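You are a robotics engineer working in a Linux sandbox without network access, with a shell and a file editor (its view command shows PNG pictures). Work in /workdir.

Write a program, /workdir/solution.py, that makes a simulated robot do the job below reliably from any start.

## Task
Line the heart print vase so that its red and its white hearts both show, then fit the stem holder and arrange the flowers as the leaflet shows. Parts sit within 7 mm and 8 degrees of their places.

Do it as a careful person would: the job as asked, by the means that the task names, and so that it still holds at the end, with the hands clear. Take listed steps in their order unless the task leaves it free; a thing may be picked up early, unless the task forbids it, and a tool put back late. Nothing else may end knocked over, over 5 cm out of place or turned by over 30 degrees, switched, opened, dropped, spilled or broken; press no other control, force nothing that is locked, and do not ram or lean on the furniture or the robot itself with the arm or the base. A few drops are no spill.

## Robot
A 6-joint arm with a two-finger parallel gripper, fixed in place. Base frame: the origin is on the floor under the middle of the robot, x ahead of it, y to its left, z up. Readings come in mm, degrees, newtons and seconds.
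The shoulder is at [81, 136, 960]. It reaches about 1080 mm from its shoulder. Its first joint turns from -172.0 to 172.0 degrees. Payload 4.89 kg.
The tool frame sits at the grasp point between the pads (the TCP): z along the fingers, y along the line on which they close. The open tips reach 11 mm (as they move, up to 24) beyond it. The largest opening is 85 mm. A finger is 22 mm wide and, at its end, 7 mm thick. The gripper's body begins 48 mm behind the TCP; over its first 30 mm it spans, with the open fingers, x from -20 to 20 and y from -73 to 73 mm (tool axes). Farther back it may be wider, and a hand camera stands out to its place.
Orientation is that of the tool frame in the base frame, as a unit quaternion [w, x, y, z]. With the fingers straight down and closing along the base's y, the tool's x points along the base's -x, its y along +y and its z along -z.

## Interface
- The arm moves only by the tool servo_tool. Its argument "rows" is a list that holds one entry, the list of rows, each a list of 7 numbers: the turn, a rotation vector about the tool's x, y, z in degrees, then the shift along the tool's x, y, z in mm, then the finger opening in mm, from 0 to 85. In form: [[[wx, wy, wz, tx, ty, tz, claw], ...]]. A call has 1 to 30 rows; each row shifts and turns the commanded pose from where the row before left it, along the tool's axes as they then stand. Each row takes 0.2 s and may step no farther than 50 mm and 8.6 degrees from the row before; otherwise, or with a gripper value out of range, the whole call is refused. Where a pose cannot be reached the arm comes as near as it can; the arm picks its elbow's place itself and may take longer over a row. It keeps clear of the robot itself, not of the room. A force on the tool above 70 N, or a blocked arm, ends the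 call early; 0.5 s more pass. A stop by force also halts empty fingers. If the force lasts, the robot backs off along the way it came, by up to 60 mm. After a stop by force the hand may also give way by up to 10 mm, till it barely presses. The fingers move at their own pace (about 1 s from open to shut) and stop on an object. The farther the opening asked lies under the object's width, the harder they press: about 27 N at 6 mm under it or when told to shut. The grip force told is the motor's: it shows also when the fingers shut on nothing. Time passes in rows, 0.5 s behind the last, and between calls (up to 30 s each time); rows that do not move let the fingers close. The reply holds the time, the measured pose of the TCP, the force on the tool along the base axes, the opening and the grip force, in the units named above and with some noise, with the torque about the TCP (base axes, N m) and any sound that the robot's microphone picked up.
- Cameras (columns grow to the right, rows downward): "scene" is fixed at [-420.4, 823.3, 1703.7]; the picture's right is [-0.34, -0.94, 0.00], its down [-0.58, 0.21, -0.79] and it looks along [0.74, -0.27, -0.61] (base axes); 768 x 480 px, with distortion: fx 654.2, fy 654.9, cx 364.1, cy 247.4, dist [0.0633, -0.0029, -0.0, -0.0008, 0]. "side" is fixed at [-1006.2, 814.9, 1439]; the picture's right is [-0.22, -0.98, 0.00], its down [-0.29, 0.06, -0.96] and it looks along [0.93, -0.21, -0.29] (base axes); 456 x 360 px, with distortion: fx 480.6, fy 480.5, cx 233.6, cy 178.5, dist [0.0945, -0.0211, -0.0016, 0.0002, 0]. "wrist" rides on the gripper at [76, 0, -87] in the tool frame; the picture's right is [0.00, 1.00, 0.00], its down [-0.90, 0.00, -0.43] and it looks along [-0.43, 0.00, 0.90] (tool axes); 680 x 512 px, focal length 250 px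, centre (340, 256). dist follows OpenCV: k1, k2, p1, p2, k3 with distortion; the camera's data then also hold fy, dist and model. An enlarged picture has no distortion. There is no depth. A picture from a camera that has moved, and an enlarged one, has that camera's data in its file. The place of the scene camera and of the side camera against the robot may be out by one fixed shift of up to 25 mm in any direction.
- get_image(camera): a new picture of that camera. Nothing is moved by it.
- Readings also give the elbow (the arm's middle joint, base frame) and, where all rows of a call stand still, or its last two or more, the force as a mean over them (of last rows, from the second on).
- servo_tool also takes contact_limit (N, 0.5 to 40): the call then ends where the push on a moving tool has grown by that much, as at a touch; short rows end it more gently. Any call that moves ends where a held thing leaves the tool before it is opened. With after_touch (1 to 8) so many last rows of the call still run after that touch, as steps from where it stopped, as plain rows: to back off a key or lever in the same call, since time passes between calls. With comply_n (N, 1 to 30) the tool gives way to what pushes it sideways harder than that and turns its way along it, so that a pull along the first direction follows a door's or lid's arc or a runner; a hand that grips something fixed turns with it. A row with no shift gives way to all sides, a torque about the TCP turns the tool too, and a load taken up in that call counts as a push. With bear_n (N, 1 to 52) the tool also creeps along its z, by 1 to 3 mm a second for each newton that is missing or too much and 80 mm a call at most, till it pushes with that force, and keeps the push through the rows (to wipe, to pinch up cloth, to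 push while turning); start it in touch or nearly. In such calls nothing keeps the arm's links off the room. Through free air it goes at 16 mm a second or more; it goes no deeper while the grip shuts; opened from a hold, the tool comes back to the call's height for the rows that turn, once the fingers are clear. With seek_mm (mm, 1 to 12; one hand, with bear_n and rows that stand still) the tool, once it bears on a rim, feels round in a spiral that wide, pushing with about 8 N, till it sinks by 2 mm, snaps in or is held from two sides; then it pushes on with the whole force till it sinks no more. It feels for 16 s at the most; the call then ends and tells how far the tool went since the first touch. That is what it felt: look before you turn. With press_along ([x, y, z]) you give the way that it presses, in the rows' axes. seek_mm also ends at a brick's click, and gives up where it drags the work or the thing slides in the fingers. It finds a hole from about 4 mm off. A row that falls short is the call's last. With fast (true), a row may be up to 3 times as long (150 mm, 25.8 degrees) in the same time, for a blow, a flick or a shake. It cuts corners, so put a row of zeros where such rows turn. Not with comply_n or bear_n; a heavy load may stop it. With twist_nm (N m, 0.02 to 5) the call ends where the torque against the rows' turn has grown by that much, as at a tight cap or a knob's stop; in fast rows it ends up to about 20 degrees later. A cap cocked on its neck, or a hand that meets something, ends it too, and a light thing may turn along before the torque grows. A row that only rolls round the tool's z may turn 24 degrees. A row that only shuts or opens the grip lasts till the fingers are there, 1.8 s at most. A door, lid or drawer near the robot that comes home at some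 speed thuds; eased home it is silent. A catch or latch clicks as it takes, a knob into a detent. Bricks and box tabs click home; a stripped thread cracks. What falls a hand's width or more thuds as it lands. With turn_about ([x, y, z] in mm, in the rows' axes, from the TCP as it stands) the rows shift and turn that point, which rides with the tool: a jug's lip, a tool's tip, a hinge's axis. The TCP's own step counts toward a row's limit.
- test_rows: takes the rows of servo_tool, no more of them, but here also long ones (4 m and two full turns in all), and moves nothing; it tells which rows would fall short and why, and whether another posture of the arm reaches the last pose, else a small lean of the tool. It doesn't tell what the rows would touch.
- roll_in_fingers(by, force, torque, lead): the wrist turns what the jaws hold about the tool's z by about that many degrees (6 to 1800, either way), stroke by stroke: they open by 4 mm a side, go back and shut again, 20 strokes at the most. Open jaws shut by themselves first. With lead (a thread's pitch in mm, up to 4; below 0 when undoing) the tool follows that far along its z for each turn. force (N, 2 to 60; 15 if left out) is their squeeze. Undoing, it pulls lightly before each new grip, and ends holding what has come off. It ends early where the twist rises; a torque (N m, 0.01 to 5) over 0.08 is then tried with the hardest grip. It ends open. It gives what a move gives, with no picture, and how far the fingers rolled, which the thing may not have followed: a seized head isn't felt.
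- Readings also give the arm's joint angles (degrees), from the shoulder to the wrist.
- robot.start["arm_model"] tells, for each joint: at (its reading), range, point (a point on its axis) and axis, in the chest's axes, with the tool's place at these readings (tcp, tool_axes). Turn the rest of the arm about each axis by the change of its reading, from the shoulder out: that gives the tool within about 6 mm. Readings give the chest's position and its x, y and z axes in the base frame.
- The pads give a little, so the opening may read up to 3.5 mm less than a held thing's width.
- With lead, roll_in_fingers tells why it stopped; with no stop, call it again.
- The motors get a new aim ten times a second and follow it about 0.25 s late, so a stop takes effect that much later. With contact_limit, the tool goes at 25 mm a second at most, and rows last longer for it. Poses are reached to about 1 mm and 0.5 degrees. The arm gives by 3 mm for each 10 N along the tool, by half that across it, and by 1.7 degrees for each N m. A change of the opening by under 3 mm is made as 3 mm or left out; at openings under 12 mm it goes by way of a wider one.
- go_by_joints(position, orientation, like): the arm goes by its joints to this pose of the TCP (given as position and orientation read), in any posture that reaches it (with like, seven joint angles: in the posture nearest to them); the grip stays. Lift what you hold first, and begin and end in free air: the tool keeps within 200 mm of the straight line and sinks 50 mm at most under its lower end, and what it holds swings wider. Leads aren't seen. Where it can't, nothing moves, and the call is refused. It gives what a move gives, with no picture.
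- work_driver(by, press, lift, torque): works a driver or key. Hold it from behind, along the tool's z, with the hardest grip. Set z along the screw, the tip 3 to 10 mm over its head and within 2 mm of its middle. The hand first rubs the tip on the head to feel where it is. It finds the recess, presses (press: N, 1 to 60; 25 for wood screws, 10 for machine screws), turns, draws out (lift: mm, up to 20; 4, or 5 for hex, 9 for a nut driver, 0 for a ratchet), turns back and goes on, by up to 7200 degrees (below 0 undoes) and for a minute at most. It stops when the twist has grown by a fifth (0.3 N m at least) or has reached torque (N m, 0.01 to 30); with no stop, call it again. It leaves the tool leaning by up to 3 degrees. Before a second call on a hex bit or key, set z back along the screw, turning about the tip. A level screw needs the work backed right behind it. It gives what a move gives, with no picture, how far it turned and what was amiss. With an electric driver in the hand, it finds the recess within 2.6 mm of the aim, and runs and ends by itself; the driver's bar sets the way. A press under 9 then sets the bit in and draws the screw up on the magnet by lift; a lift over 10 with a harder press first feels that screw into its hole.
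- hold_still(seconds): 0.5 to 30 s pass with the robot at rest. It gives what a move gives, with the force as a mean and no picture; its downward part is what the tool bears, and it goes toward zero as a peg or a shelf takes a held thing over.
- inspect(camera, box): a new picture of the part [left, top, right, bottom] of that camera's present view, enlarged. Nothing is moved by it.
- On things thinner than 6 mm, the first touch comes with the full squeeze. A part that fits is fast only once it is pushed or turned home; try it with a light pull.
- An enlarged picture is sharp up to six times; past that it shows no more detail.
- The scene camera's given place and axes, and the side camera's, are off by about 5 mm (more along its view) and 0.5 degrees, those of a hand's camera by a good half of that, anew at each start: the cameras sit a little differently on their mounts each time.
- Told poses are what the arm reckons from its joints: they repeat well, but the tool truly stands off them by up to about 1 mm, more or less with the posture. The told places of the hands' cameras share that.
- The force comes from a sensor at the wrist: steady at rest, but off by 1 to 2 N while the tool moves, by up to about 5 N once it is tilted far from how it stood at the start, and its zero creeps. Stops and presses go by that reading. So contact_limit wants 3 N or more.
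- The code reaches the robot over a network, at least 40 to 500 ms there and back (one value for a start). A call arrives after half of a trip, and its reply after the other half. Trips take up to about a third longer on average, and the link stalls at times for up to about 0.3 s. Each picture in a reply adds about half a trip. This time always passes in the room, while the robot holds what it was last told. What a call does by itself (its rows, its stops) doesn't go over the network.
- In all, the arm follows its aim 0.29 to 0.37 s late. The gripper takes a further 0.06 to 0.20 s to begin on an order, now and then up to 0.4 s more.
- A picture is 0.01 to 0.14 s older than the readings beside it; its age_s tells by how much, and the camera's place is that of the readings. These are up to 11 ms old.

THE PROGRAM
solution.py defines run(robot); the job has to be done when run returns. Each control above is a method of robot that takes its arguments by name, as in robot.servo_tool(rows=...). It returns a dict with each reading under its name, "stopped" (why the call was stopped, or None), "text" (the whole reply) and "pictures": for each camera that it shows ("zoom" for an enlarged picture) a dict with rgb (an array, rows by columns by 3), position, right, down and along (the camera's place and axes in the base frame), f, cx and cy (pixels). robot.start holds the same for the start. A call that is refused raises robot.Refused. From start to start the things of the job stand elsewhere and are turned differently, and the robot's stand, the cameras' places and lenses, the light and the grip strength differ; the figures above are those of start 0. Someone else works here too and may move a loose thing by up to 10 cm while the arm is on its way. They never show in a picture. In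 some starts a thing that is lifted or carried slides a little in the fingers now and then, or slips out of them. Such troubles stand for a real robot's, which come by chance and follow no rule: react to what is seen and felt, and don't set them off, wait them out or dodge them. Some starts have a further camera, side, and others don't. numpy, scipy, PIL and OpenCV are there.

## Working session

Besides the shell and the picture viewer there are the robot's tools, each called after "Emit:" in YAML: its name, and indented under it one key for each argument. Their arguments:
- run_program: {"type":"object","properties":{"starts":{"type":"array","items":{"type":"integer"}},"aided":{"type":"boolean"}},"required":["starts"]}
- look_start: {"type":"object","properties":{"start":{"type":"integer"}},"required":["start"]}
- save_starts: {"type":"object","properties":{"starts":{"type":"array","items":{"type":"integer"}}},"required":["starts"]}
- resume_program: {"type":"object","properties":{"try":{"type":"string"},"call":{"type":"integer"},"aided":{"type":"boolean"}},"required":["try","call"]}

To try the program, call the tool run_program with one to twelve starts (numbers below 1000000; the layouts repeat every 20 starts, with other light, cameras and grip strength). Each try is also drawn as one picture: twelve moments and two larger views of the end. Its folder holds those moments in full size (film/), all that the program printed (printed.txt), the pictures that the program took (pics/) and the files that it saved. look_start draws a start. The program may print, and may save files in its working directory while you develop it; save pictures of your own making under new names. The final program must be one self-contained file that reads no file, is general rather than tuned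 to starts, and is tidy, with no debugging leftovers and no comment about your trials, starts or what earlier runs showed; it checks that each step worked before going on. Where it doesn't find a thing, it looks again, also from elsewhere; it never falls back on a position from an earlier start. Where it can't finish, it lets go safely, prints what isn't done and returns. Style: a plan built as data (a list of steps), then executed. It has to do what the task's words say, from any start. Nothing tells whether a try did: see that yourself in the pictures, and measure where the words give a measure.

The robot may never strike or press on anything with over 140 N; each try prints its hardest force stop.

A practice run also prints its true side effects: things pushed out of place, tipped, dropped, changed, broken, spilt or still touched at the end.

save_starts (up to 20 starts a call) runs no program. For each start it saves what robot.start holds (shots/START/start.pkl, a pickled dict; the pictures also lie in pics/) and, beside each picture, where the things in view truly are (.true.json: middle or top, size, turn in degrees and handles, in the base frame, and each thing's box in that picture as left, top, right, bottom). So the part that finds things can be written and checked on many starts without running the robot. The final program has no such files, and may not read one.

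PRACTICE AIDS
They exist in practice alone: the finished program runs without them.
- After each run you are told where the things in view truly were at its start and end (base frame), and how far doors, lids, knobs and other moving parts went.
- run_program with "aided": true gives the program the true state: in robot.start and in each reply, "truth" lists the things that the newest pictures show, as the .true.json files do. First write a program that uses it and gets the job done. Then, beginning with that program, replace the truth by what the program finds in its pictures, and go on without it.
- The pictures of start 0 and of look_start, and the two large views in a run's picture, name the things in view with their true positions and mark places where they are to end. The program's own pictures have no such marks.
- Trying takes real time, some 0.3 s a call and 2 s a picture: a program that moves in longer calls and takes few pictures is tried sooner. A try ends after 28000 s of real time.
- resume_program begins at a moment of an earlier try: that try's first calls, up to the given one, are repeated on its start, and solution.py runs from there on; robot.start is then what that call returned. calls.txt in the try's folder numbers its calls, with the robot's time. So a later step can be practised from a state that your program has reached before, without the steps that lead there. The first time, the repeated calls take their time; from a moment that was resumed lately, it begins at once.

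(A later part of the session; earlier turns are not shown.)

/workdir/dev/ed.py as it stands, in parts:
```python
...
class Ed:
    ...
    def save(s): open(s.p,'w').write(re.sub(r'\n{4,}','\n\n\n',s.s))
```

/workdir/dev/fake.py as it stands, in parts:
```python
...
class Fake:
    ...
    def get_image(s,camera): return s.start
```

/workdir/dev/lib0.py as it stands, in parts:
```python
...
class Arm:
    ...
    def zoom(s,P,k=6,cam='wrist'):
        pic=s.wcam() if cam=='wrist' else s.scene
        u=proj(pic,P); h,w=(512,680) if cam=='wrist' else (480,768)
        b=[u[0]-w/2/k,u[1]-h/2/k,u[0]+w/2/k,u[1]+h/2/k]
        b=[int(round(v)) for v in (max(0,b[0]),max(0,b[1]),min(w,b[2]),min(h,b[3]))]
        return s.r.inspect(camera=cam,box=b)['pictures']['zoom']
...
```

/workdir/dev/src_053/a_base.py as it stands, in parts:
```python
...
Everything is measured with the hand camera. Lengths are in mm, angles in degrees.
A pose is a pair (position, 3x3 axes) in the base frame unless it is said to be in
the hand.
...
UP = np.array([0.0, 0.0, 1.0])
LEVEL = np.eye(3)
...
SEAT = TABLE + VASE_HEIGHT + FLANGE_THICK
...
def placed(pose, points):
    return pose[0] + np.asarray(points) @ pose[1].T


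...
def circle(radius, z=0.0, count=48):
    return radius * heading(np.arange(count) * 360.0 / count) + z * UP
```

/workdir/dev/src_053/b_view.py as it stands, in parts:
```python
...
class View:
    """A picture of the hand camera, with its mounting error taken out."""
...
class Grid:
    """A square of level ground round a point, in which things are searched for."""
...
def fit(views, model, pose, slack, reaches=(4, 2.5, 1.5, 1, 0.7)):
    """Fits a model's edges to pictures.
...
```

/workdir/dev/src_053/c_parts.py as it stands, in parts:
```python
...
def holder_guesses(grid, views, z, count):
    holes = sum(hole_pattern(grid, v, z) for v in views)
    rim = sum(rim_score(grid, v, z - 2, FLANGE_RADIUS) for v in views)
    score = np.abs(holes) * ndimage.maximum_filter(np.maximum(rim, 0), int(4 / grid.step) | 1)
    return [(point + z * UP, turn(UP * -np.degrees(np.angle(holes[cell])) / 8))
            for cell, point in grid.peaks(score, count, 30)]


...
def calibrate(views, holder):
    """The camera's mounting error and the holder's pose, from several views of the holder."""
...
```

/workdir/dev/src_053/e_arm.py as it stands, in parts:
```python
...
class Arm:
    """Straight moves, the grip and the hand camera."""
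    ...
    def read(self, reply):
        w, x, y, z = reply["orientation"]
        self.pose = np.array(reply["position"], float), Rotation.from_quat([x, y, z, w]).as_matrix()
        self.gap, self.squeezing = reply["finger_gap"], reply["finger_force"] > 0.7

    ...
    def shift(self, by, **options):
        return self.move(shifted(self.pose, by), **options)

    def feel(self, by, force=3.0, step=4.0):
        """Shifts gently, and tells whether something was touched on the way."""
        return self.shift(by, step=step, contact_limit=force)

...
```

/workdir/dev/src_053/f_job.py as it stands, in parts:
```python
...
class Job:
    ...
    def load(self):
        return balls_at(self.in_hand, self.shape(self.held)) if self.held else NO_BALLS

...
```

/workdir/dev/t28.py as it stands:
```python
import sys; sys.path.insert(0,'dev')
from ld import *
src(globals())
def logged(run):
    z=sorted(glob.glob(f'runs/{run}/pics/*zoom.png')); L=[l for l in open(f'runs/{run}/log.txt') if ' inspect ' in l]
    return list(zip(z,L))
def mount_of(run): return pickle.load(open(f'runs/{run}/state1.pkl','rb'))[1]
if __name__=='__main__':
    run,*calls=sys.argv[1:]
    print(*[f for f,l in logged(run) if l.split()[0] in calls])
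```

Emit:
run_program:
  starts: [127,128,129,130,131,132,133,134,135,136,137,138]

```text
start 127: the program ran to its end; ended at 498 s after 279 calls; force stops 0; side effects: none; picture: runs/053_start127/film.png
truly, at the start (base frame, mm): heart print vase middle [528.0, 685.0, 833.0], turned 50.0 degrees; pink card liner middle [401.0, 814.0, 831.0], turned -48.0 degrees; stem holder middle [322.0, 743.0, 796.0], turned -48.0 degrees; heart pick middle [695.0, 521.0, 864.0], turned -57.0 degrees; red rose middle [652.0, 585.0, 847.0], turned -57.0 degrees; white rosebud middle [549.0, 516.0, 831.0], turned -57.0 degrees; red rose middle [734.0, 459.0, 847.0], turned -57.0 degrees; pink rosebud middle [589.0, 454.0, 830.0], turned -57.0 degrees; red rose middle [601.0, 552.0, 848.0], turned -57.0 degrees; white rosebud middle [630.0, 392.0, 830.0], turned -57.0 degrees; red rose middle [681.0, 425.0, 848.0], turned -57.0 degrees; pink rosebud middle [640.0, 488.0, 831.0], turned -57.0 degrees
truly, at the end (base frame, mm): heart print vase middle [529.0, 685.0, 833.0], turned 50.0 degrees; pink card liner middle [529.0, 685.0, 836.0], turned -49.0 degrees; stem holder middle [529.0, 685.0, 903.0], turned -38.0 degrees; heart pick middle [526.0, 685.0, 994.0], turned -38.0 degrees; red rose middle [501.0, 652.0, 960.0], turned -110.0 degrees; white rosebud middle [491.0, 679.0, 944.0], turned -66.0 degrees; red rose middle [494.0, 711.0, 960.0], turned -90.0 degrees; pink rosebud middle [524.0, 723.0, 944.0], turned -121.0 degrees; red rose middle [564.0, 659.0, 960.0], turned -20.0 degrees; white rosebud middle [567.0, 689.0, 944.0], turned 47.0 degrees; red rose middle [555.0, 720.0, 960.0], turned -15.0 degrees; pink rosebud middle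 [533.0, 647.0, 944.0], turned -95.0 degrees
truly, parts that move: butterfly box flap turns from 0 (shut) to 95 (open) degrees: -0 at the start, -0 to -0 on the way, -0 at the end; easel strut turns from 0 (shut) to 45 (open) degrees: 45.2 at the start, 45.2 to 45.2 on the way, 45.2 at the end
All done.

start 128: the program ran to its end; ended at 396 s after 262 calls; force stops 0; side effects: stem on the floor; picture: runs/053_start128/film.png
truly, at the start (base frame, mm): heart print vase middle [554.0, 676.0, 833.0], turned 59.0 degrees; pink card liner middle [421.0, 787.0, 831.0], turned -48.0 degrees; stem holder middle [343.0, 716.0, 796.0], turned -48.0 degrees; heart pick middle [705.0, 533.0, 864.0], turned -52.0 degrees; red rose middle [657.0, 592.0, 847.0], turned -52.0 degrees; white rosebud middle [560.0, 515.0, 831.0], turned -52.0 degrees; red rose middle [750.0, 475.0, 847.0], turned -52.0 degrees; pink rosebud middle [606.0, 456.0, 830.0], turned -52.0 degrees; red rose middle [609.0, 555.0, 848.0], turned -52.0 degrees; white rosebud middle [653.0, 398.0, 830.0], turned -52.0 degrees; red rose middle [700.0, 436.0, 848.0], turned -52.0 degrees; pink rosebud middle [654.0, 495.0, 831.0], turned -52.0 degrees
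truly, at the end (base frame, mm): heart print vase middle [554.0, 676.0, 833.0], turned 59.0 degrees; pink card liner middle [554.0, 676.0, 836.0], turned -93.0 degrees; stem holder middle [554.0, 675.0, 903.0], turned -39.0 degrees; heart pick middle [557.0, 676.0, 994.0], turned -39.0 degrees; red rose middle [657.0, 592.0, 847.0], turned -52.0 degrees; white rosebud middle [592.0, 680.0, 944.0], turned 45.0 degrees; red rose middle [750.0, 475.0, 847.0], turned -52.0 degrees; pink rosebud middle [550.0, 713.0, 944.0], turned -107.0 degrees; red rose middle [609.0, 553.0, 848.0], turned -53.0 degrees; white rosebud middle [516.0, 671.0, 944.0], turned -55.0 degrees; red rose middle [700.0, 436.0, 848.0], turned -52.0 degrees; pink rosebud middle [249.0, 81.0, 9.0], turned 8.0 degrees
truly, parts that move: butterfly box flap turns from 0 (shut) to 95 (open) degrees: -0 at the start, -0 to -0 on the way, -0 at the end
Trying to line the vase with the pink liner: the pink liner is not where it was.
Trying to put a pink rosebud in the hole at 315 degrees: it slipped out of the fingers.
Trying to put a pink rosebud in the hole at 315 degrees: the pink rosebud that fell was not found.
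Trying to put a pink rosebud in the hole at 315 degrees: the fallen pink rosebud lies where the hand has no room.
Trying to put a pink rosebud in the hole at 315 degrees: the fallen pink rosebud lies where the hand has no room.
Trying to put a pink rosebud in the hole at 315 degrees: the fallen pink rosebud lies where the hand has no room.
Trying to put a pink rosebud in the hole at 315 degrees: the fallen pink rosebud lies where the hand has no room.
Not done: put a pink rosebud in the hole at 315 degrees; put a red rose in the hole at 90 degrees; put a red rose in the hole at 0 degrees; put a red rose in the hole at 180 degrees; put a red rose in the hole at 270 degrees; take the hand clear

start 129: the program ran to its end; ended at 441 s after 256 calls; force stops 0; side effects: none; picture: runs/053_start129/film.png
truly, at the start (base frame, mm): heart print vase middle [552.0, 660.0, 833.0], turned 51.0 degrees; pink card liner middle [388.0, 834.0, 831.0], turned -49.0 degrees; stem holder middle [308.0, 765.0, 796.0], turned -49.0 degrees; heart pick middle [697.0, 527.0, 864.0], turned -56.0 degrees; red rose middle [653.0, 590.0, 847.0], turned -56.0 degrees; white rosebud middle [551.0, 519.0, 831.0], turned -56.0 degrees; red rose middle [738.0, 466.0, 847.0], turned -56.0 degrees; pink rosebud middle [593.0, 458.0, 831.0], turned -56.0 degrees; red rose middle [603.0, 556.0, 848.0], turned -56.0 degrees; white rosebud middle [635.0, 397.0, 831.0], turned -56.0 degrees; red rose middle [685.0, 430.0, 848.0], turned -56.0 degrees; pink rosebud middle [643.0, 493.0, 831.0], turned -56.0 degrees; stem block middle [644.0, 493.0, 780.0], turned -56.0 degrees
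truly, at the end (base frame, mm): heart print vase middle [552.0, 660.0, 833.0], turned 51.0 degrees; pink card liner middle [553.0, 660.0, 836.0], turned -53.0 degrees; stem holder middle [553.0, 661.0, 903.0], turned -40.0 degrees; heart pick middle [552.0, 663.0, 994.0], turned -40.0 degrees; red rose middle [525.0, 627.0, 960.0], turned -161.0 degrees; white rosebud middle [515.0, 656.0, 944.0], turned -52.0 degrees; red rose middle [518.0, 687.0, 960.0], turned -86.0 degrees; pink rosebud middle [548.0, 699.0, 944.0], turned -129.0 degrees; red rose middle [587.0, 633.0, 960.0], turned -58.0 degrees; white rosebud middle [591.0, 663.0, 944.0], turned 44.0 degrees; red rose middle [581.0, 694.0, 960.0], turned -38.0 degrees; pink rosebud middle [555.0, 622.0, 944.0], turned -99.0 degrees
truly, parts that move: butterfly box flap turns from 0 (shut) to 95 (open) degrees: -0 at the start, -0 to -0 on the way, -0 at the end
All done.

start 130: the program ran to its end; ended at 473 s after 264 calls; force stops 0; side effects: none; picture: runs/053_start130/film.png
truly, at the start (base frame, mm): heart print vase middle [481.0, 692.0, 833.0], turned 22.0 degrees; pink card liner middle [394.0, 807.0, 831.0], turned -49.0 degrees; stem holder middle [314.0, 737.0, 796.0], turned -49.0 degrees; heart pick middle [678.0, 538.0, 864.0], turned -31.0 degrees; red rose middle [612.0, 577.0, 847.0], turned -31.0 degrees; white rosebud middle [549.0, 470.0, 831.0], turned -31.0 degrees; red rose middle [740.0, 500.0, 847.0], turned -31.0 degrees; pink rosebud middle [612.0, 433.0, 831.0], turned -31.0 degrees; red rose middle [580.0, 525.0, 848.0], turned -31.0 degrees; white rosebud middle [676.0, 394.0, 831.0], turned -31.0 degrees; red rose middle [708.0, 446.0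, 848.0], turned -31.0 degrees; pink rosebud middle [643.0, 484.0, 831.0], turned -31.0 degrees
truly, at the end (base frame, mm): heart print vase middle [481.0, 691.0, 833.0], turned 22.0 degrees; pink card liner middle [481.0, 691.0, 835.0], turned -44.0 degrees; stem holder middle [482.0, 691.0, 906.0], turned -32.0 degrees; heart pick middle [483.0, 695.0, 996.0], turned -32.0 degrees; red rose middle [446.0, 716.0, 962.0], turned -50.0 degrees; white rosebud middle [520.0, 700.0, 946.0], turned 59.0 degrees; red rose middle [458.0, 656.0, 964.0], turned -54.0 degrees; pink rosebud middle [473.0, 729.0, 946.0], turned -93.0 degrees; red rose middle [504.0, 730.0, 961.0], turned 0.0 degrees; white rosebud middle [444.0, 685.0, 947.0], turned -64.0 degrees; red rose middle [518.0, 667.0, 962.0], turned 46.0 degrees; pink rosebud middle [490.0, 655.0, 947.0], turned 39.0 degrees
truly, parts that move: butterfly box flap turns from 0 (shut) to 95 (open) degrees: -0 at the start, -0 to -0 on the way, -0 at the end
All done.

start 131: the program ran to its end; ended at 371 s after 283 calls; force stops 0; side effects: none; picture: runs/053_start131/film.png
truly, at the start (base frame, mm): heart print vase middle [517.0, 645.0, 833.0], turned 43.0 degrees; pink card liner middle [401.0, 827.0, 831.0], turned -37.0 degrees; stem holder middle [337.0, 742.0, 796.0], turned -37.0 degrees; heart pick middle [675.0, 549.0, 864.0], turned -30.0 degrees; red rose middle [608.0, 587.0, 847.0], turned -30.0 degrees; white rosebud middle [548.0, 478.0, 831.0], turned -30.0 degrees; red rose middle [739.0, 513.0, 847.0], turned -30.0 degrees; pink rosebud middle [611.0, 442.0, 831.0], turned -30.0 degrees; red rose middle [577.0, 533.0, 848.0], turned -30.0 degrees; white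 rosebud middle [677.0, 405.0, 831.0], turned -30.0 degrees; red rose middle [707.0, 457.0, 848.0], turned -30.0 degrees; pink rosebud middle [642.0, 495.0, 831.0], turned -30.0 degrees
truly, at the end (base frame, mm): heart print vase middle [517.0, 646.0, 833.0], turned 43.0 degrees; pink card liner middle [518.0, 645.0, 835.0], turned -38.0 degrees; stem holder middle [517.0, 645.0, 903.0], turned -38.0 degrees; heart pick middle [517.0, 648.0, 994.0], turned -38.0 degrees; red rose middle [482.0, 671.0, 960.0], turned -137.0 degrees; white rosebud middle [555.0, 651.0, 944.0], turned 54.0 degrees; red rose middle [491.0, 610.0, 960.0], turned 34.0 degrees; pink rosebud middle [512.0, 683.0, 944.0], turned -99.0 degrees; red rose middle [544.0, 680.0, 960.0], turned -29.0 degrees; white rosebud middle [480.0, 640.0, 944.0], turned -52.0 degrees; red rose middle [551.0, 617.0, 960.0], turned 30.0 degrees; pink rosebud middle [521.0, 607.0, 944.0], turned 24.0 degrees
truly, parts that move: butterfly box flap turns from 0 (shut) to 95 (open) degrees: -0 at the start, -0 to -0 on the way, -0 at the end; easel strut turns from 0 (shut) to 45 (open) degrees: 45.2 at the start, 45.2 to 45.2 on the way, 45.2 at the end
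All done.

start 132: the program ran to its end; ended at 448 s after 251 calls; force stops 0; side effects: none; picture: runs/053_start132/film.png
truly, at the start (base frame, mm): heart print vase middle [499.0, 663.0, 833.0], turned 21.0 degrees; pink card liner middle [433.0, 815.0, 831.0], turned -36.0 degrees; stem holder middle [371.0, 729.0, 796.0], turned -36.0 degrees; heart pick middle [700.0, 546.0, 864.0], turned -37.0 degrees; red rose middle [638.0, 592.0, 847.0], turned -37.0 degrees; white rosebud middle [565.0, 492.0, 831.0], turned -37.0 degrees; red rose middle [759.0, 501.0, 847.0], turned -37.0 degrees; pink rosebud middle [623.0, 447.0, 830.0], turned -37.0 degrees; red rose middle [601.0, 543.0, 848.0], turned -37.0 degrees; white rosebud middle [683.0, 403.0, 831.0], turned -37.0 degrees; red rose middle [720.0, 451.0, 848.0], turned -37.0 degrees; pink rosebud middle [660.0, 496.0, 831.0], turned -37.0 degrees
truly, at the end (base frame, mm): heart print vase middle [499.0, 663.0, 833.0], turned 21.0 degrees; pink card liner middle [499.0, 662.0, 836.0], turned -34.0 degrees; stem holder middle [500.0, 663.0, 903.0], turned -36.0 degrees; heart pick middle [497.0, 663.0, 994.0], turned -36.0 degrees; red rose middle [463.0, 688.0, 960.0], turned -120.0 degrees; white rosebud middle [537.0, 670.0, 944.0], turned 49.0 degrees; red rose middle [473.0, 628.0, 960.0], turned -60.0 degrees; pink rosebud middle [495.0, 701.0, 944.0], turned -94.0 degrees; red rose middle [525.0, 698.0, 960.0], turned -7.0 degrees; white rosebud middle [462.0, 657.0, 944.0], turned -47.0 degrees; red rose middle [534.0, 636.0, 960.0], turned 26.0 degrees; pink rosebud middle [504.0, 625.0, 944.0], turned 30.0 degrees
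truly, parts that move: butterfly box flap turns from 0 (shut) to 95 (open) degrees: -0 at the start, -0 to -0 on the way, -0 at the end
All done.

start 133: the program ran to its end; ended at 355 s after 255 calls; force stops 0; side effects: none; picture: runs/053_start133/film.png
truly, at the start (base frame, mm): heart print vase middle [494.0, 669.0, 833.0], turned 51.0 degrees; pink card liner middle [360.0, 860.0, 831.0], turned -43.0 degrees; stem holder middle [287.0, 783.0, 796.0], turned -43.0 degrees; heart pick middle [695.0, 543.0, 864.0], turned -48.0 degrees; red rose middle [643.0, 599.0, 847.0], turned -48.0 degrees; white rosebud middle [551.0, 515.0, 831.0], turned -48.0 degrees; red rose middle [743.0, 487.0, 847.0], turned -48.0 degrees; pink rosebud middle [601.0, 461.0, 831.0], turned -48.0 degrees; red rose middle [597.0, 558.0, 848.0], turned -48.0 degrees; white rosebud middle [651.0, 405.0, 831.0], turned -48.0 degrees; red rose middle [696.0, 445.0, 848.0], turned -48.0 degrees; pink rosebud middle [646.0, 501.0, 831.0], turned -48.0 degrees; stem block middle [647.0, 501.0, 780.0], turned -48.0 degrees
truly, at the end (base frame, mm): heart print vase middle [494.0, 669.0, 833.0], turned 51.0 degrees; pink card liner middle [494.0, 668.0, 836.0], turned -48.0 degrees; stem holder middle [494.0, 668.0, 903.0], turned -37.0 degrees; heart pick middle [493.0, 671.0, 994.0], turned -37.0 degrees; red rose middle [458.0, 693.0, 960.0], turned -113.0 degrees; white rosebud middle [532.0, 672.0, 944.0], turned 44.0 degrees; red rose middle [466.0, 634.0, 960.0], turned -76.0 degrees; pink rosebud middle [487.0, 706.0, 944.0], turned -123.0 degrees; red rose middle [521.0, 702.0, 960.0], turned -54.0 degrees; white rosebud middle [456.0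, 662.0, 944.0], turned -57.0 degrees; red rose middle [528.0, 641.0, 960.0], turned -5.0 degrees; pink rosebud middle [498.0, 630.0, 944.0], turned 26.0 degrees
truly, parts that move: butterfly box flap turns from 0 (shut) to 95 (open) degrees: -0 at the start, -0 to -0 on the way, -0 at the end
All done.

start 134: the program ran to its end; ended at 377 s after 263 calls; force stops 0; side effects: none; picture: runs/053_start134/film.png
truly, at the start (base frame, mm): heart print vase middle [498.0, 699.0, 833.0], turned 32.0 degrees; pink card liner middle [396.0, 812.0, 831.0], turned -45.0 degrees; stem holder middle [322.0, 736.0, 796.0], turned -45.0 degrees; heart pick middle [709.0, 535.0, 864.0], turned -50.0 degrees; red rose middle [659.0, 594.0, 847.0], turned -50.0 degrees; white rosebud middle [564.0, 514.0, 831.0], turned -51.0 degrees; red rose middle [755.0, 478.0, 847.0], turned -50.0 degrees; pink rosebud middle [611.0, 457.0, 831.0], turned -50.0 degrees; red rose middle [612.0, 555.0, 848.0], turned -51.0 degrees; white rosebud middle [659.0, 400.0, 831.0], turned -50.0 degrees; red rose middle [706.0, 438.0, 848.0], turned -51.0 degrees; pink rosebud middle [658.0, 496.0, 831.0], turned -51.0 degrees
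truly, at the end (base frame, mm): heart print vase middle [498.0, 699.0, 833.0], turned 32.0 degrees; pink card liner middle [498.0, 699.0, 836.0], turned -46.0 degrees; stem holder middle [499.0, 699.0, 903.0], turned -35.0 degrees; heart pick middle [501.0, 700.0, 994.0], turned -35.0 degrees; red rose middle [462.0, 724.0, 960.0], turned -83.0 degrees; white rosebud middle [537.0, 704.0, 944.0], turned 50.0 degrees; red rose middle [474.0, 663.0, 960.0], turned 14.0 degrees; pink rosebud middle [493.0, 737.0, 944.0], turned -88.0 degrees; red rose middle [523.0, 736.0, 960.0], turned -26.0 degrees; white rosebud middle [461.0, 692.0, 944.0], turned -49.0 degrees; red rose middle [534.0, 673.0, 960.0], turned 18.0 degrees; pink rosebud middle [504.0, 661.0, 944.0], turned 29.0 degrees
truly, parts that move: butterfly box flap turns from 0 (shut) to 95 (open) degrees: -0 at the start, -0 to -0 on the way, -0 at the end; easel strut turns from 0 (shut) to 45 (open) degrees: 45.2 at the start, 45.2 to 45.2 on the way, 45.2 at the end
All done.

start 135: the program ran to its end; ended at 456 s after 259 calls; force stops 0; side effects: none; picture: runs/053_start135/film.png
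truly, at the start (base frame, mm): heart print vase middle [528.0, 676.0, 833.0], turned 13.0 degrees; pink card liner middle [404.0, 818.0, 831.0], turned -41.0 degrees; stem holder middle [335.0, 737.0, 796.0], turned -41.0 degrees; heart pick middle [683.0, 544.0, 864.0], turned -44.0 degrees; red rose middle [627.0, 596.0, 847.0], turned -44.0 degrees; white rosebud middle [542.0, 506.0, 831.0], turned -44.0 degrees; red rose middle [736.0, 492.0, 847.0], turned -44.0 degrees; pink rosebud middle [595.0, 456.0, 831.0], turned -44.0 degrees; red rose middle [585.0, 552.0, 848.0], turned -44.0 degrees; white rosebud middle [649.0, 404.0, 831.0], turned -44.0 degrees; red rose middle [692.0, 447.0, 848.0], turned -44.0 degrees; pink rosebud middle [638.0, 499.0, 831.0], turned -44.0 degrees
truly, at the end (base frame, mm): heart print vase middle [528.0, 676.0, 833.0], turned 13.0 degrees; pink card liner middle [527.0, 676.0, 836.0], turned -42.0 degrees; stem holder middle [528.0, 676.0, 903.0], turned -38.0 degrees; heart pick middle [531.0, 677.0, 994.0], turned -38.0 degrees; red rose middle [493.0, 702.0, 960.0], turned -114.0 degrees; white rosebud middle [567.0, 680.0, 944.0], turned 49.0 degrees; red rose middle [500.0, 643.0, 960.0], turned -75.0 degrees; pink rosebud middle [525.0, 714.0, 944.0], turned -90.0 degrees; red rose middle [555.0, 711.0, 960.0], turned -47.0 degrees; white rosebud middle [491.0, 670.0, 944.0], turned -51.0 degrees; red rose middle [562.0, 648.0, 960.0], turned 8.0 degrees; pink rosebud middle [532.0, 638.0, 944.0], turned 30.0 degrees
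truly, parts that move: butterfly box flap turns from 0 (shut) to 95 (open) degrees: -0 at the start, -0 to -0 on the way, -0 at the end
All done.

start 136: the program ran to its end; ended at 372 s after 253 calls; force stops 0; side effects: none; picture: runs/053_start136/film.png
truly, at the start (base frame, mm): heart print vase middle [503.0, 707.0, 833.0], turned 46.0 degrees; pink card liner middle [414.0, 843.0, 831.0], turned -39.0 degrees; stem holder middle [347.0, 761.0, 796.0], turned -39.0 degrees; heart pick middle [689.0, 534.0, 864.0], turned -41.0 degrees; red rose middle [631.0, 584.0, 847.0], turned -41.0 degrees; white rosebud middle [550.0, 489.0, 831.0], turned -41.0 degrees; red rose middle [744.0, 485.0, 847.0], turned -41.0 degrees; pink rosebud middle [605.0, 441.0, 831.0], turned -41.0 degrees; red rose middle [591.0, 538.0, 848.0], turned -41.0 degrees; white rosebud middle [662.0, 391.0, 831.0], turned -41.0 degrees; red rose middle [702.0, 437.0, 848.0], turned -41.0 degrees; pink rosebud middle [646.0, 487.0, 831.0], turned -41.0 degrees
truly, at the end (base frame, mm): heart print vase middle [503.0, 707.0, 833.0], turned 46.0 degrees; pink card liner middle [503.0, 706.0, 836.0], turned -35.0 degrees; stem holder middle [504.0, 706.0, 903.0], turned -35.0 degrees; heart pick middle [503.0, 709.0, 994.0], turned -35.0 degrees; red rose middle [467.0, 730.0, 960.0], turned -75.0 degrees; white rosebud middle [541.0, 712.0, 944.0], turned 50.0 degrees; red rose middle [479.0, 670.0, 960.0], turned 32.0 degrees; pink rosebud middle [498.0, 744.0, 944.0], turned -81.0 degrees; red rose middle [528.0, 742.0, 960.0], turned -28.0 degrees; white rosebud middle [466.0, 700.0, 944.0], turned -48.0 degrees; red rose middle [539.0, 680.0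, 960.0], turned 5.0 degrees; pink rosebud middle [509.0, 668.0, 944.0], turned 25.0 degrees
truly, parts that move: butterfly box flap turns from 0 (shut) to 95 (open) degrees: -0 at the start, -0 to -0 on the way, -0 at the end; easel strut turns from 0 (shut) to 45 (open) degrees: 45.2 at the start, 45.2 to 45.2 on the way, 45.2 at the end
All done.

start 137: the program ran to its end; ended at 349 s after 250 calls; force stops 0; side effects: none; picture: runs/053_start137/film.png
truly, at the start (base frame, mm): heart print vase middle [479.0, 688.0, 833.0], turned 24.0 degrees; pink card liner middle [377.0, 841.0, 831.0], turned -58.0 degrees; stem holder middle [287.0, 785.0, 796.0], turned -58.0 degrees; heart pick middle [699.0, 544.0, 864.0], turned -50.0 degrees; red rose middle [649.0, 602.0, 847.0], turned -50.0 degrees; white rosebud middle [555.0, 522.0, 831.0], turned -50.0 degrees; red rose middle [746.0, 487.0, 847.0], turned -50.0 degrees; pink rosebud middle [603.0, 465.0, 830.0], turned -50.0 degrees; red rose middle [602.0, 564.0, 848.0], turned -50.0 degrees; white rosebud middle [651.0, 408.0, 830.0], turned -50.0 degrees; red rose middle [697.0, 447.0, 848.0], turned -50.0 degrees; pink rosebud middle [649.0, 505.0, 831.0], turned -50.0 degrees; stem block middle [650.0, 505.0, 780.0], turned -50.0 degrees
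truly, at the end (base frame, mm): heart print vase middle [479.0, 688.0, 833.0], turned 23.0 degrees; pink card liner middle [479.0, 688.0, 835.0], turned -59.0 degrees; stem holder middle [479.0, 688.0, 903.0], turned -35.0 degrees; heart pick middle [477.0, 687.0, 994.0], turned -35.0 degrees; red rose middle [442.0, 712.0, 960.0], turned -85.0 degrees; white rosebud middle [517.0, 694.0, 944.0], turned 50.0 degrees; red rose middle [454.0, 652.0, 960.0], turned -80.0 degrees; pink rosebud middle [471.0, 725.0, 944.0], turned -119.0 degrees; red rose middle [503.0, 724.0, 960.0], turned -20.0 degrees; white rosebud middle [442.0, 680.0, 944.0], turned -60.0 degrees; red rose middle [514.0, 662.0, 960.0], turned 9.0 degrees; pink rosebud middle [486.0, 650.0, 944.0], turned 38.0 degrees
truly, parts that move: butterfly box flap turns from 0 (shut) to 95 (open) degrees: -0 at the start, -0 to -0 on the way, -0 at the end
All done.

start 138: the program ran to its end; ended at 432 s after 261 calls; force stops 0; side effects: none; picture: runs/053_start138/film.png
truly, at the start (base frame, mm): heart print vase middle [520.0, 639.0, 833.0], turned 44.0 degrees; pink card liner middle [402.0, 822.0, 831.0], turned -41.0 degrees; stem holder middle [333.0, 742.0, 796.0], turned -41.0 degrees; heart pick middle [693.0, 559.0, 864.0], turned -45.0 degrees; red rose middle [638.0, 611.0, 847.0], turned -45.0 degrees; white rosebud middle [552.0, 522.0, 831.0], turned -45.0 degrees; red rose middle [745.0, 506.0, 847.0], turned -44.0 degrees; pink rosebud middle [604.0, 471.0, 831.0], turned -45.0 degrees; red rose middle [595.0, 568.0, 848.0], turned -45.0 degrees; white rosebud middle [658.0, 419.0, 831.0], turned -45.0 degrees; red rose middle [700.0, 461.0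, 848.0], turned -45.0 degrees; pink rosebud middle [647.0, 514.0, 831.0], turned -45.0 degrees
truly, at the end (base frame, mm): heart print vase middle [520.0, 639.0, 833.0], turned 44.0 degrees; pink card liner middle [519.0, 639.0, 836.0], turned -45.0 degrees; stem holder middle [520.0, 639.0, 903.0], turned -40.0 degrees; heart pick middle [520.0, 642.0, 994.0], turned -40.0 degrees; red rose middle [485.0, 665.0, 960.0], turned -142.0 degrees; white rosebud middle [558.0, 641.0, 944.0], turned 44.0 degrees; red rose middle [493.0, 604.0, 960.0], turned 18.0 degrees; pink rosebud middle [518.0, 677.0, 944.0], turned -103.0 degrees; red rose middle [548.0, 672.0, 960.0], turned -83.0 degrees; white rosebud middle [482.0, 634.0, 944.0], turned -52.0 degrees; red rose middle [552.0, 609.0, 960.0], turned 13.0 degrees; pink rosebud middle [522.0, 600.0, 944.0], turned 19.0 degrees
truly, parts that move: butterfly box flap turns from 0 (shut) to 95 (open) degrees: -0 at the start, -0 to -0 on the way, -0 at the end
All done.
```

```bash
cd /workdir && cat > dev/t60.py <<'E'
import sys,glob,json; sys.path[:0]=['dev','.']
from t28 import *
from PIL import Image
run=sys.argv[1]
z=sorted(glob.glob(f'runs/{run}/pics/*zoom.png')); C=[l.split() for l in open(f'runs/{run}/calls.txt') if 'inspect' in l]
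lo,hi=int(sys.argv[2]),int(sys.argv[3]); sel=[(f,c) for f,c in zip(z,C) if lo<=int(c[0])<=hi]
ims=[]
for f,c in sel:
    im=np.array(Image.open(f).convert('RGB').resize((340,256))); p=json.load(open(f[:-3]+'json'))['position']
    cv2.putText(im,f'{c[0]} {f[-12:-9]} {np.round(p).astype(int)}',(3,14),0,.45,(255,255,0),1); ims.append(im)
while len(ims)%4: ims.append(0*ims[0])
Image.fromarray(np.vstack([np.hstack(ims[i:i+4]) for i in range(0,len(ims),4)])).save(sys.argv[4])
E
awk '$1>=170 && $1<=215 {printf "%s:%s:%s ",$1,$2,substr($4,1,1)}' runs/053_start128/calls.txt; echo; awk '$1>=36 && $1<=80 {printf "%s:%s:%s ",$1,$2,substr($4,1,1)}' runs/053_start130/calls.txt; python3 dev/t60.py 053_start128 180 225 /tmp/a.png;  python3 dev/t60.py 053_start130 44 74 /tmp/b.png
```

```text
170:235.0:s 171:235.9:s 172:238.6:s 173:238.7:i 174:241.3:s 175:241.3:i 176:243.5:s 177:243.6:i 178:246.1:s 179:247.4:s 180:249.2:s 181:251.7:s 182:253.3:s 183:253.4:i 184:255.4:s 185:255.4:i 186:257.4:s 187:257.4:i 188:259.4:s 189:259.4:i 190:261.6:s 191:261.7:i 192:263.6:s 193:263.7:i 194:265.7:s 195:265.7:i 196:267.7:s 197:267.7:i 198:269.9:s 199:270.0:i 200:271.9:s 201:272.0:i 202:274.2:s 203:274.2:i 204:276.2:s 205:276.3:i 206:283.9:s 207:284.0:i 208:286.9:s 209:286.9:i 210:288.9:s 211:288.9:i 212:303.3:s 213:303.4:i 214:305.1:s 215:305.2:i 
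36:61.6:i 37:66.4:s 38:68.3:s 39:70.2:s 40:71.5:s 41:71.9:i 42:72.5:i 43:74.7:s 44:75.1:i 45:77.6:s 46:77.9:i 47:81.3:s 48:81.7:i 49:84.3:s 50:86.5:s 51:92.2:s 52:92.6:i 53:94.2:s 54:97.2:s 55:97.5:i 56:100.2:s 57:100.8:i 58:103.5:s 59:103.8:i 60:106.2:s 61:108.0:s 62:109.5:s 63:109.9:i 64:112.8:s 65:113.2:i 66:115.8:s 67:116.1:i 68:119.0:s 69:119.4:i 70:120.8:s 71:122.0:s 72:124.9:s 73:126.1:s 74:127.3:s 75:129.5:s 76:129.8:i 77:132.4:s 78:137.4:s 79:137.8:i 80:140.8:s 
```

View /tmp/a.png

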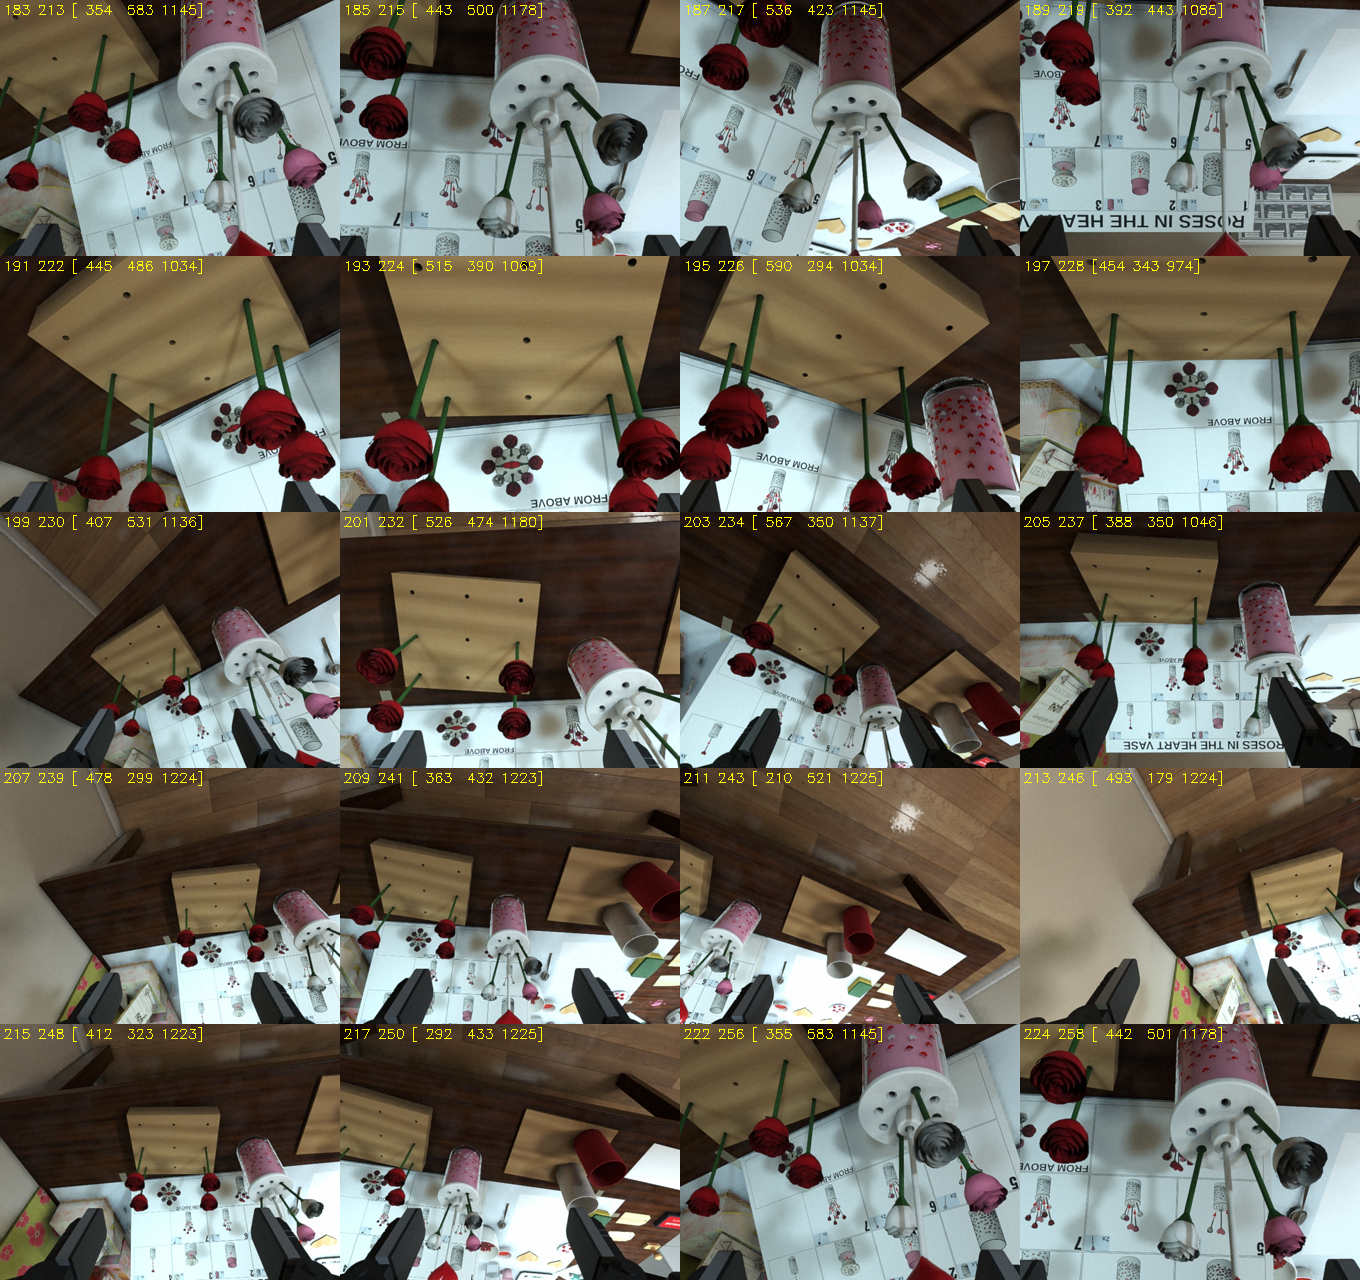

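View /tmp/b.png

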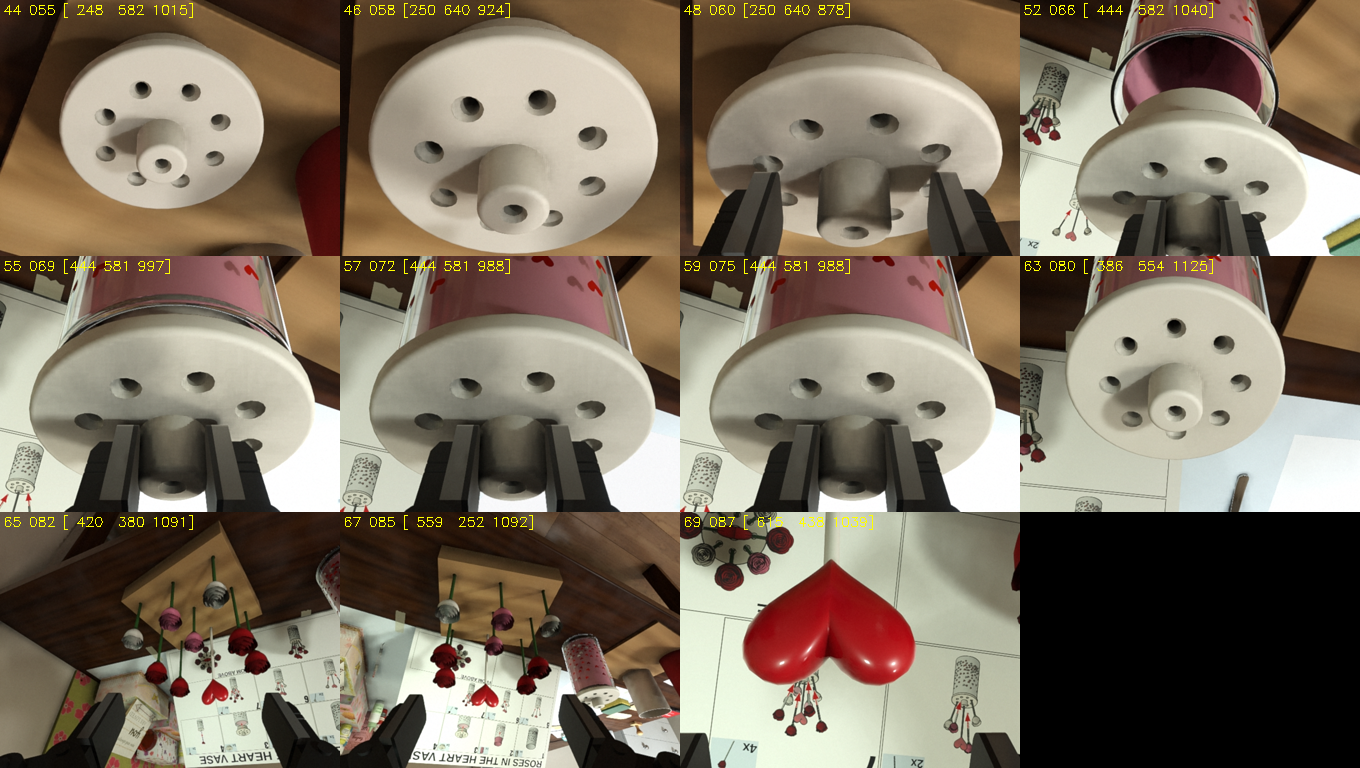

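```bash
cd /workdir && cat > dev/t61.py <<'E'
import sys,glob,json; sys.path[:0]=['dev','.']
from t28 import *
import solution as S
np.set_printoptions(precision=1,suppress=True)
def pics(run):
    z=sorted(glob.glob(f'runs/{run}/pics/*zoom.png')); C=[int(l.split()[0]) for l in open(f'runs/{run}/calls.txt') if 'inspect' in l]
    return dict(zip(C,z))
def mount(run):
    P=list(pics(run).values()); m0=(np.zeros(3),LEVEL); close=[View(load(f),m0) for f in P[3:7]]
    g=holder_guesses(Grid(np.array([330,750.]),160,1.5),close[1:2],804.,1)[0]
    return calibrate(close,g)
if __name__=='__main__':
  run=sys.argv[1]; m,h,err=mount(run); print('err',err); P=pics(run); xy=np.array(sys.argv[2].split(','),float)
  for c in map(int,sys.argv[3:]):
    v=View(load(P[c]),m); g=holder_guesses(Grid(xy,70,.8),[v],SEAT,1)[0]
    lv=fit([v],holder_edges,g,(3,3,.5,.1,.1,3),(2,1.2,.8)); fr=fit([v],holder_edges,lv[0],np.full(6,3),(4,3,2,1.2,.8))
    print(c,'level',lv[0][0],'q %.2f'%lv[1],'| free',fr[0][0],fr[0][1][:2,2]*57.3,'q %.2f'%fr[1],'flange',np.percentile(placed(fr[0],circle(46))[:,2]-SEAT,[0,100]))
E
python3 dev/t61.py 053_start130 482,691 57 59 63; grep inspect runs/053_start130/calls.txt | awk '$1>76 && $1<130 {printf "%s ",$1}'
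cp solution.py /tmp/keep.py; cat > solution.py <<'E'
def run(robot):
    s=robot.start
    print(s['text'][:700])
E
```

```text
err 0.1140135527268251
57 level [481.2 692.  913.5] q 0.80 | free [481.2 692.  913.5] [-0.4 -0.1] q 0.81 flange [2.2 2.8]
59 level [481.4 692.1 913.2] q 0.81 | free [481.4 692.1 913.2] [-0.2 -0. ] q 0.81 flange [2.  2.4]
63 level [481.7 692.  913.7] q 0.95 | free [481.6 691.8 914. ] [-0.1  0.2] q 0.96 flange [2.8 3.2]
79 81 88 90 98 103 105 108 111 113 115 117 119 121 127 129 
```

Emit:
resume_program:
  try: "053_start128"
  call: 178

```text
start 128: the program ran to its end; ended at 246 s after 0 calls; force stops 0; side effects: stem on the floor; picture: runs/054_start128/film.png
truly, at the start (base frame, mm): heart print vase middle [554.0, 676.0, 833.0], turned 59.0 degrees; pink card liner middle [421.0, 787.0, 831.0], turned -48.0 degrees; stem holder middle [343.0, 716.0, 796.0], turned -48.0 degrees; heart pick middle [705.0, 533.0, 864.0], turned -52.0 degrees; red rose middle [657.0, 592.0, 847.0], turned -52.0 degrees; white rosebud middle [560.0, 515.0, 831.0], turned -52.0 degrees; red rose middle [750.0, 475.0, 847.0], turned -52.0 degrees; pink rosebud middle [606.0, 456.0, 830.0], turned -52.0 degrees; red rose middle [609.0, 555.0, 848.0], turned -52.0 degrees; white rosebud middle [653.0, 398.0, 830.0], turned -52.0 degrees; red rose middle [700.0, 436.0, 848.0], turned -52.0 degrees; pink rosebud middle [654.0, 495.0, 831.0], turned -52.0 degrees
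truly, at the end (base frame, mm): heart print vase middle [554.0, 676.0, 833.0], turned 59.0 degrees; pink card liner middle [554.0, 676.0, 836.0], turned -93.0 degrees; stem holder middle [554.0, 675.0, 903.0], turned -39.0 degrees; heart pick middle [557.0, 676.0, 994.0], turned -39.0 degrees; red rose middle [657.0, 592.0, 847.0], turned -52.0 degrees; white rosebud middle [592.0, 680.0, 944.0], turned 45.0 degrees; red rose middle [750.0, 475.0, 847.0], turned -52.0 degrees; pink rosebud middle [550.0, 713.0, 944.0], turned -107.0 degrees; red rose middle [609.0, 553.0, 848.0], turned -53.0 degrees; white rosebud middle [516.0, 671.0, 944.0], turned -55.0 degrees; red rose middle [700.0, 436.0, 848.0], turned -52.0 degrees; pink rosebud middle [534.0, 339.0, 745.0], turned 141.0 degrees; stem block middle [655.0, 495.0, 780.0], turned -52.0 degrees; leaflet middle [771.0, 700.0, 893.0], turned -45.0 degrees
truly, parts that move: butterfly box flap turns from 0 (shut) to 95 (open) degrees: -0 at the start, -0 to -0 on the way, -0 at the end
clock: 246.1
position: [591.9, 537.8, 1109.5]
orientation: [0.268, 0.095, 0.957, 0.053]
force: [1.0, -0.1, -1.0]
torque: [0.0, 0.04, 0.02]
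finger_gap: 20.5
finger_force: 0.1
joint angles: [40.7, 24.5, 0.0, 76.8, 128.1, 107.7, 47.8]
elbow: [189.0, 120.1, 1347.1]
joints allow a turn about the tool's z of: [120.0, -220.0]
chest position: [0.1, -0.1, 960.1]
chest axes: [[1.0, 0.0, -0.0001], [0.0, 1.0, 0.0], [0.0001, 0.0, 1.0]]
stopped in row 6: the held thing left the tool; the commanded pose is now the measured one
```

```bash
cd /workdir && cp /tmp/keep.py solution.py && cat >> solution.py <<'E'

def run(robot):
    arm=Arm(robot); arm.opening=14.0
    def show(tag):
        r=robot.hold_still(seconds=0.6); t=robot.get_image(camera='wrist')['truth']
        print(tag,r['position'],r['force'],[(x['name'][-6:],x['centre'],x['tilt']) for x in t if 'centre' in x and any(n in x['name'] for n in('holder','vase','liner'))])
    show('start')
    for f in (8,8,10):
        arm.feel(-6*UP,f,1.0); show(f'+{f}N')
    arm.shift(18*UP,step=5); show('lifted')
    arm.feel(-22*UP,8,2); show('again 8N')
E
python3 - <<'E'
import glob,re,numpy as np
for d in sorted(glob.glob('/workdir/runs/05[02]_*')+glob.glob('/workdir/runs/049_*')):
    T=open(d+'/log.txt').read().splitlines(); out=[]
    for i,l in enumerate(T):
        if re.search(r'feel<(nest<press_home|press_home)',l):
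            F=re.search(r'F \[([^\]]*)\]',l).group(1).split()[2]
            n=next(x for x in T[i:] if '> see_held_part' in x); out.append('F%s z%s'%(F,re.search(r'at \[([^\]]*)\]',n).group(1).split()[2]))
        if 'is_seated True' in l: out.append('seated '+l.split('True')[1].split(']')[0])
    print(d[14:],*out,sep=' | ')
E
```

```text
049_start103 | F3.5 z911.1 | F1.1 z911.4 | seated  [0.  0.  6.4
049_start106 | F-1. z914.5 | F-0.2 z915.4 | F6.6 z914.3 | F18.2 z914.2 | F3.4 z911.3 | F15.3 z911.1 | seated  [0.  0.  6.2
049_start107 | F0.4 z910.5 | F12.5 z910.5 | seated  [-1.2  0.3  6.2
049_start108 | F3.8 z910.9 | F13.9 z910.8 | seated  [0. 0. 6.
050_start109 | F5.4 z911.5 | F17.4 z911.2 | seated  [-0.3 -0.   6.9
050_start110 | F1.3 z911.2 | F14.4 z911.2 | seated  [ 0.  -0.2  6.3
050_start111 | F3.1 z910.7 | F1.8 z910.9 | seated  [-0.4 -0.   6.2
050_start112 | F5.8 z911.9 | F18.1 z911.8 | seated  [-0.2 -0.3  7.3
050_start113 | F0.1 z914.8 | F0.5 z915.5 | F0.7 z915.8 | F0.3 z916. | F1.3 z916. | F7.3 z915.1 | F7. z915.8 | F0.5 z917. | F0.8 z916.9 | F0.8 z915.1 | F5.8 z912.7 | F1.3 z912.3 | seated  [ 0.  -0.4  7.1
050_start114 | F2.2 z911.5 | F14.9 z911.5 | seated  [ 0.3 -0.4  6.7
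052_start101 | F5.5 z914. | F18.9 z913.8 | F4.5 z911.7 | F15.1 z911. | seated  [-0.4  0.6  6.5
052_start110 | F1.4 z915.1 | F0.8 z915.3 | F-0.1 z914.6 | F13.5 z914.4 | F-0.2 z915.6 | F0.8 z914.3 | F0.5 z915.3 | F0.8 z914.1 | F0.3 z915.4 | F0. z915.4 | F8.1 z914.6 | F6.2 z914. | F0.4 z914. | F-0.3 z915.1 | F0. z915.3 | F0.6 z915. | F0.9 z915.1 | F0.5 z915.4 | F0.3 z915.6 | F8.5 z914.2 | F0.1 z915.5 | F4.5 z911.6 | F0. z911.1 | seated  [-0.2  0.2  6.7
052_start118 | F0.7 z910.3 | F1.1 z910.2 | seated  [-0.1 -0.2  5.8
052_start122 | F3.2 z911.2 | F15.9 z911.4 | seated  [-0.5  0.4  6.7
```

Emit:
resume_program:
  try: "053_start130"
  call: 58
  aided: true

```text
start 130: the program ran to its end; ended at 129 s after 18 calls; force stops 0; side effects: stem holder is still touched; picture: runs/055_start130/film.png
truly, at the start (base frame, mm): heart print vase middle [481.0, 692.0, 833.0], turned 22.0 degrees; pink card liner middle [394.0, 807.0, 831.0], turned -49.0 degrees; stem holder middle [314.0, 737.0, 796.0], turned -49.0 degrees; heart pick middle [678.0, 538.0, 864.0], turned -31.0 degrees; red rose middle [612.0, 577.0, 847.0], turned -31.0 degrees; white rosebud middle [549.0, 470.0, 831.0], turned -31.0 degrees; red rose middle [740.0, 500.0, 847.0], turned -31.0 degrees; pink rosebud middle [612.0, 433.0, 831.0], turned -31.0 degrees; red rose middle [580.0, 525.0, 848.0], turned -31.0 degrees; white rosebud middle [676.0, 394.0, 831.0], turned -31.0 degrees; red rose middle [708.0, 446.0, 848.0], turned -31.0 degrees; pink rosebud middle [643.0, 484.0, 831.0], turned -31.0 degrees
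truly, at the end (base frame, mm): heart print vase middle [481.0, 691.0, 833.0], turned 22.0 degrees; pink card liner middle [481.0, 691.0, 835.0], turned -45.0 degrees; stem holder middle [481.0, 691.0, 906.0], turned -34.0 degrees; heart pick middle [678.0, 538.0, 864.0], turned -31.0 degrees; red rose middle [612.0, 577.0, 847.0], turned -31.0 degrees; white rosebud middle [549.0, 470.0, 831.0], turned -31.0 degrees; red rose middle [740.0, 500.0, 847.0], turned -31.0 degrees; pink rosebud middle [612.0, 433.0, 831.0], turned -31.0 degrees; red rose middle [580.0, 525.0, 848.0], turned -31.0 degrees; white rosebud middle [676.0, 394.0, 831.0], turned -31.0 degrees; red rose middle [708.0, 446.0, 848.0], turned -31.0 degrees; pink rosebud middle [643.0, 484.0, 831.0], turned -31.0 degrees; liner board middle [313.0, 818.0, 764.0], turned -49.0 degrees; leaflet middle [751.0, 706.0, 893.0], turned -44.0 degrees; white card liner middle [313.0, 900.0, 831.0], turned -49.0 degrees; stem block middle [644.0, 485.0, 780.0], turned -31.0 degrees
start [478.4, 681.8, 942.4] [-0.9, 0.5, 1.6] [('t vase', [481.0, 692.0, 833.0], 0), (' liner', [482.0, 691.0, 836.0], 0), ('holder', [482.0, 691.0, 906.0], 0), (' board', [313.0, 818.0, 764.0], 0), (' liner', [313.0, 900.0, 831.0], 0)]
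+8N [478.4, 681.8, 942.4] [-0.8, 0.7, 1.3] [('t vase', [481.0, 691.0, 833.0], 0), (' liner', [482.0, 691.0, 836.0], 0), ('holder', [482.0, 691.0, 906.0], 0), (' board', [313.0, 818.0, 764.0], 0), (' liner', [313.0, 900.0, 831.0], 0)]
+8N [478.4, 681.8, 942.4] [-0.8, 0.4, 1.2] [('t vase', [481.0, 691.0, 833.0], 0), (' liner', [482.0, 691.0, 836.0], 0), ('holder', [482.0, 691.0, 906.0], 0), (' board', [313.0, 818.0, 764.0], 0), (' liner', [313.0, 900.0, 831.0], 0)]
+10N [478.5, 681.9, 942.4] [-0.5, 0.2, 1.6] [('t vase', [481.0, 691.0, 833.0], 0), (' liner', [482.0, 691.0, 835.0], 0), ('holder', [482.0, 691.0, 906.0], 1), (' board', [313.0, 818.0, 764.0], 0), (' liner', [313.0, 900.0, 831.0], 0)]
lifted [478.2, 682.0, 960.1] [-0.7, 0.0, 0.2] [('t vase', [481.0, 691.0, 833.0], 0), (' liner', [481.0, 691.0, 835.0], 0), ('holder', [481.0, 691.0, 924.0], 1), (' board', [313.0, 818.0, 764.0], 0), (' liner', [313.0, 900.0, 831.0], 0)]
again 8N [477.9, 682.2, 942.4] [-0.9, 1.1, 1.8] [('t vase', [481.0, 691.0, 833.0], 0), (' liner', [481.0, 691.0, 835.0], 0), ('holder', [481.0, 691.0, 906.0], 1), (' board', [313.0, 818.0, 764.0], 0), (' liner', [313.0, 900.0, 831.0], 0)]
```

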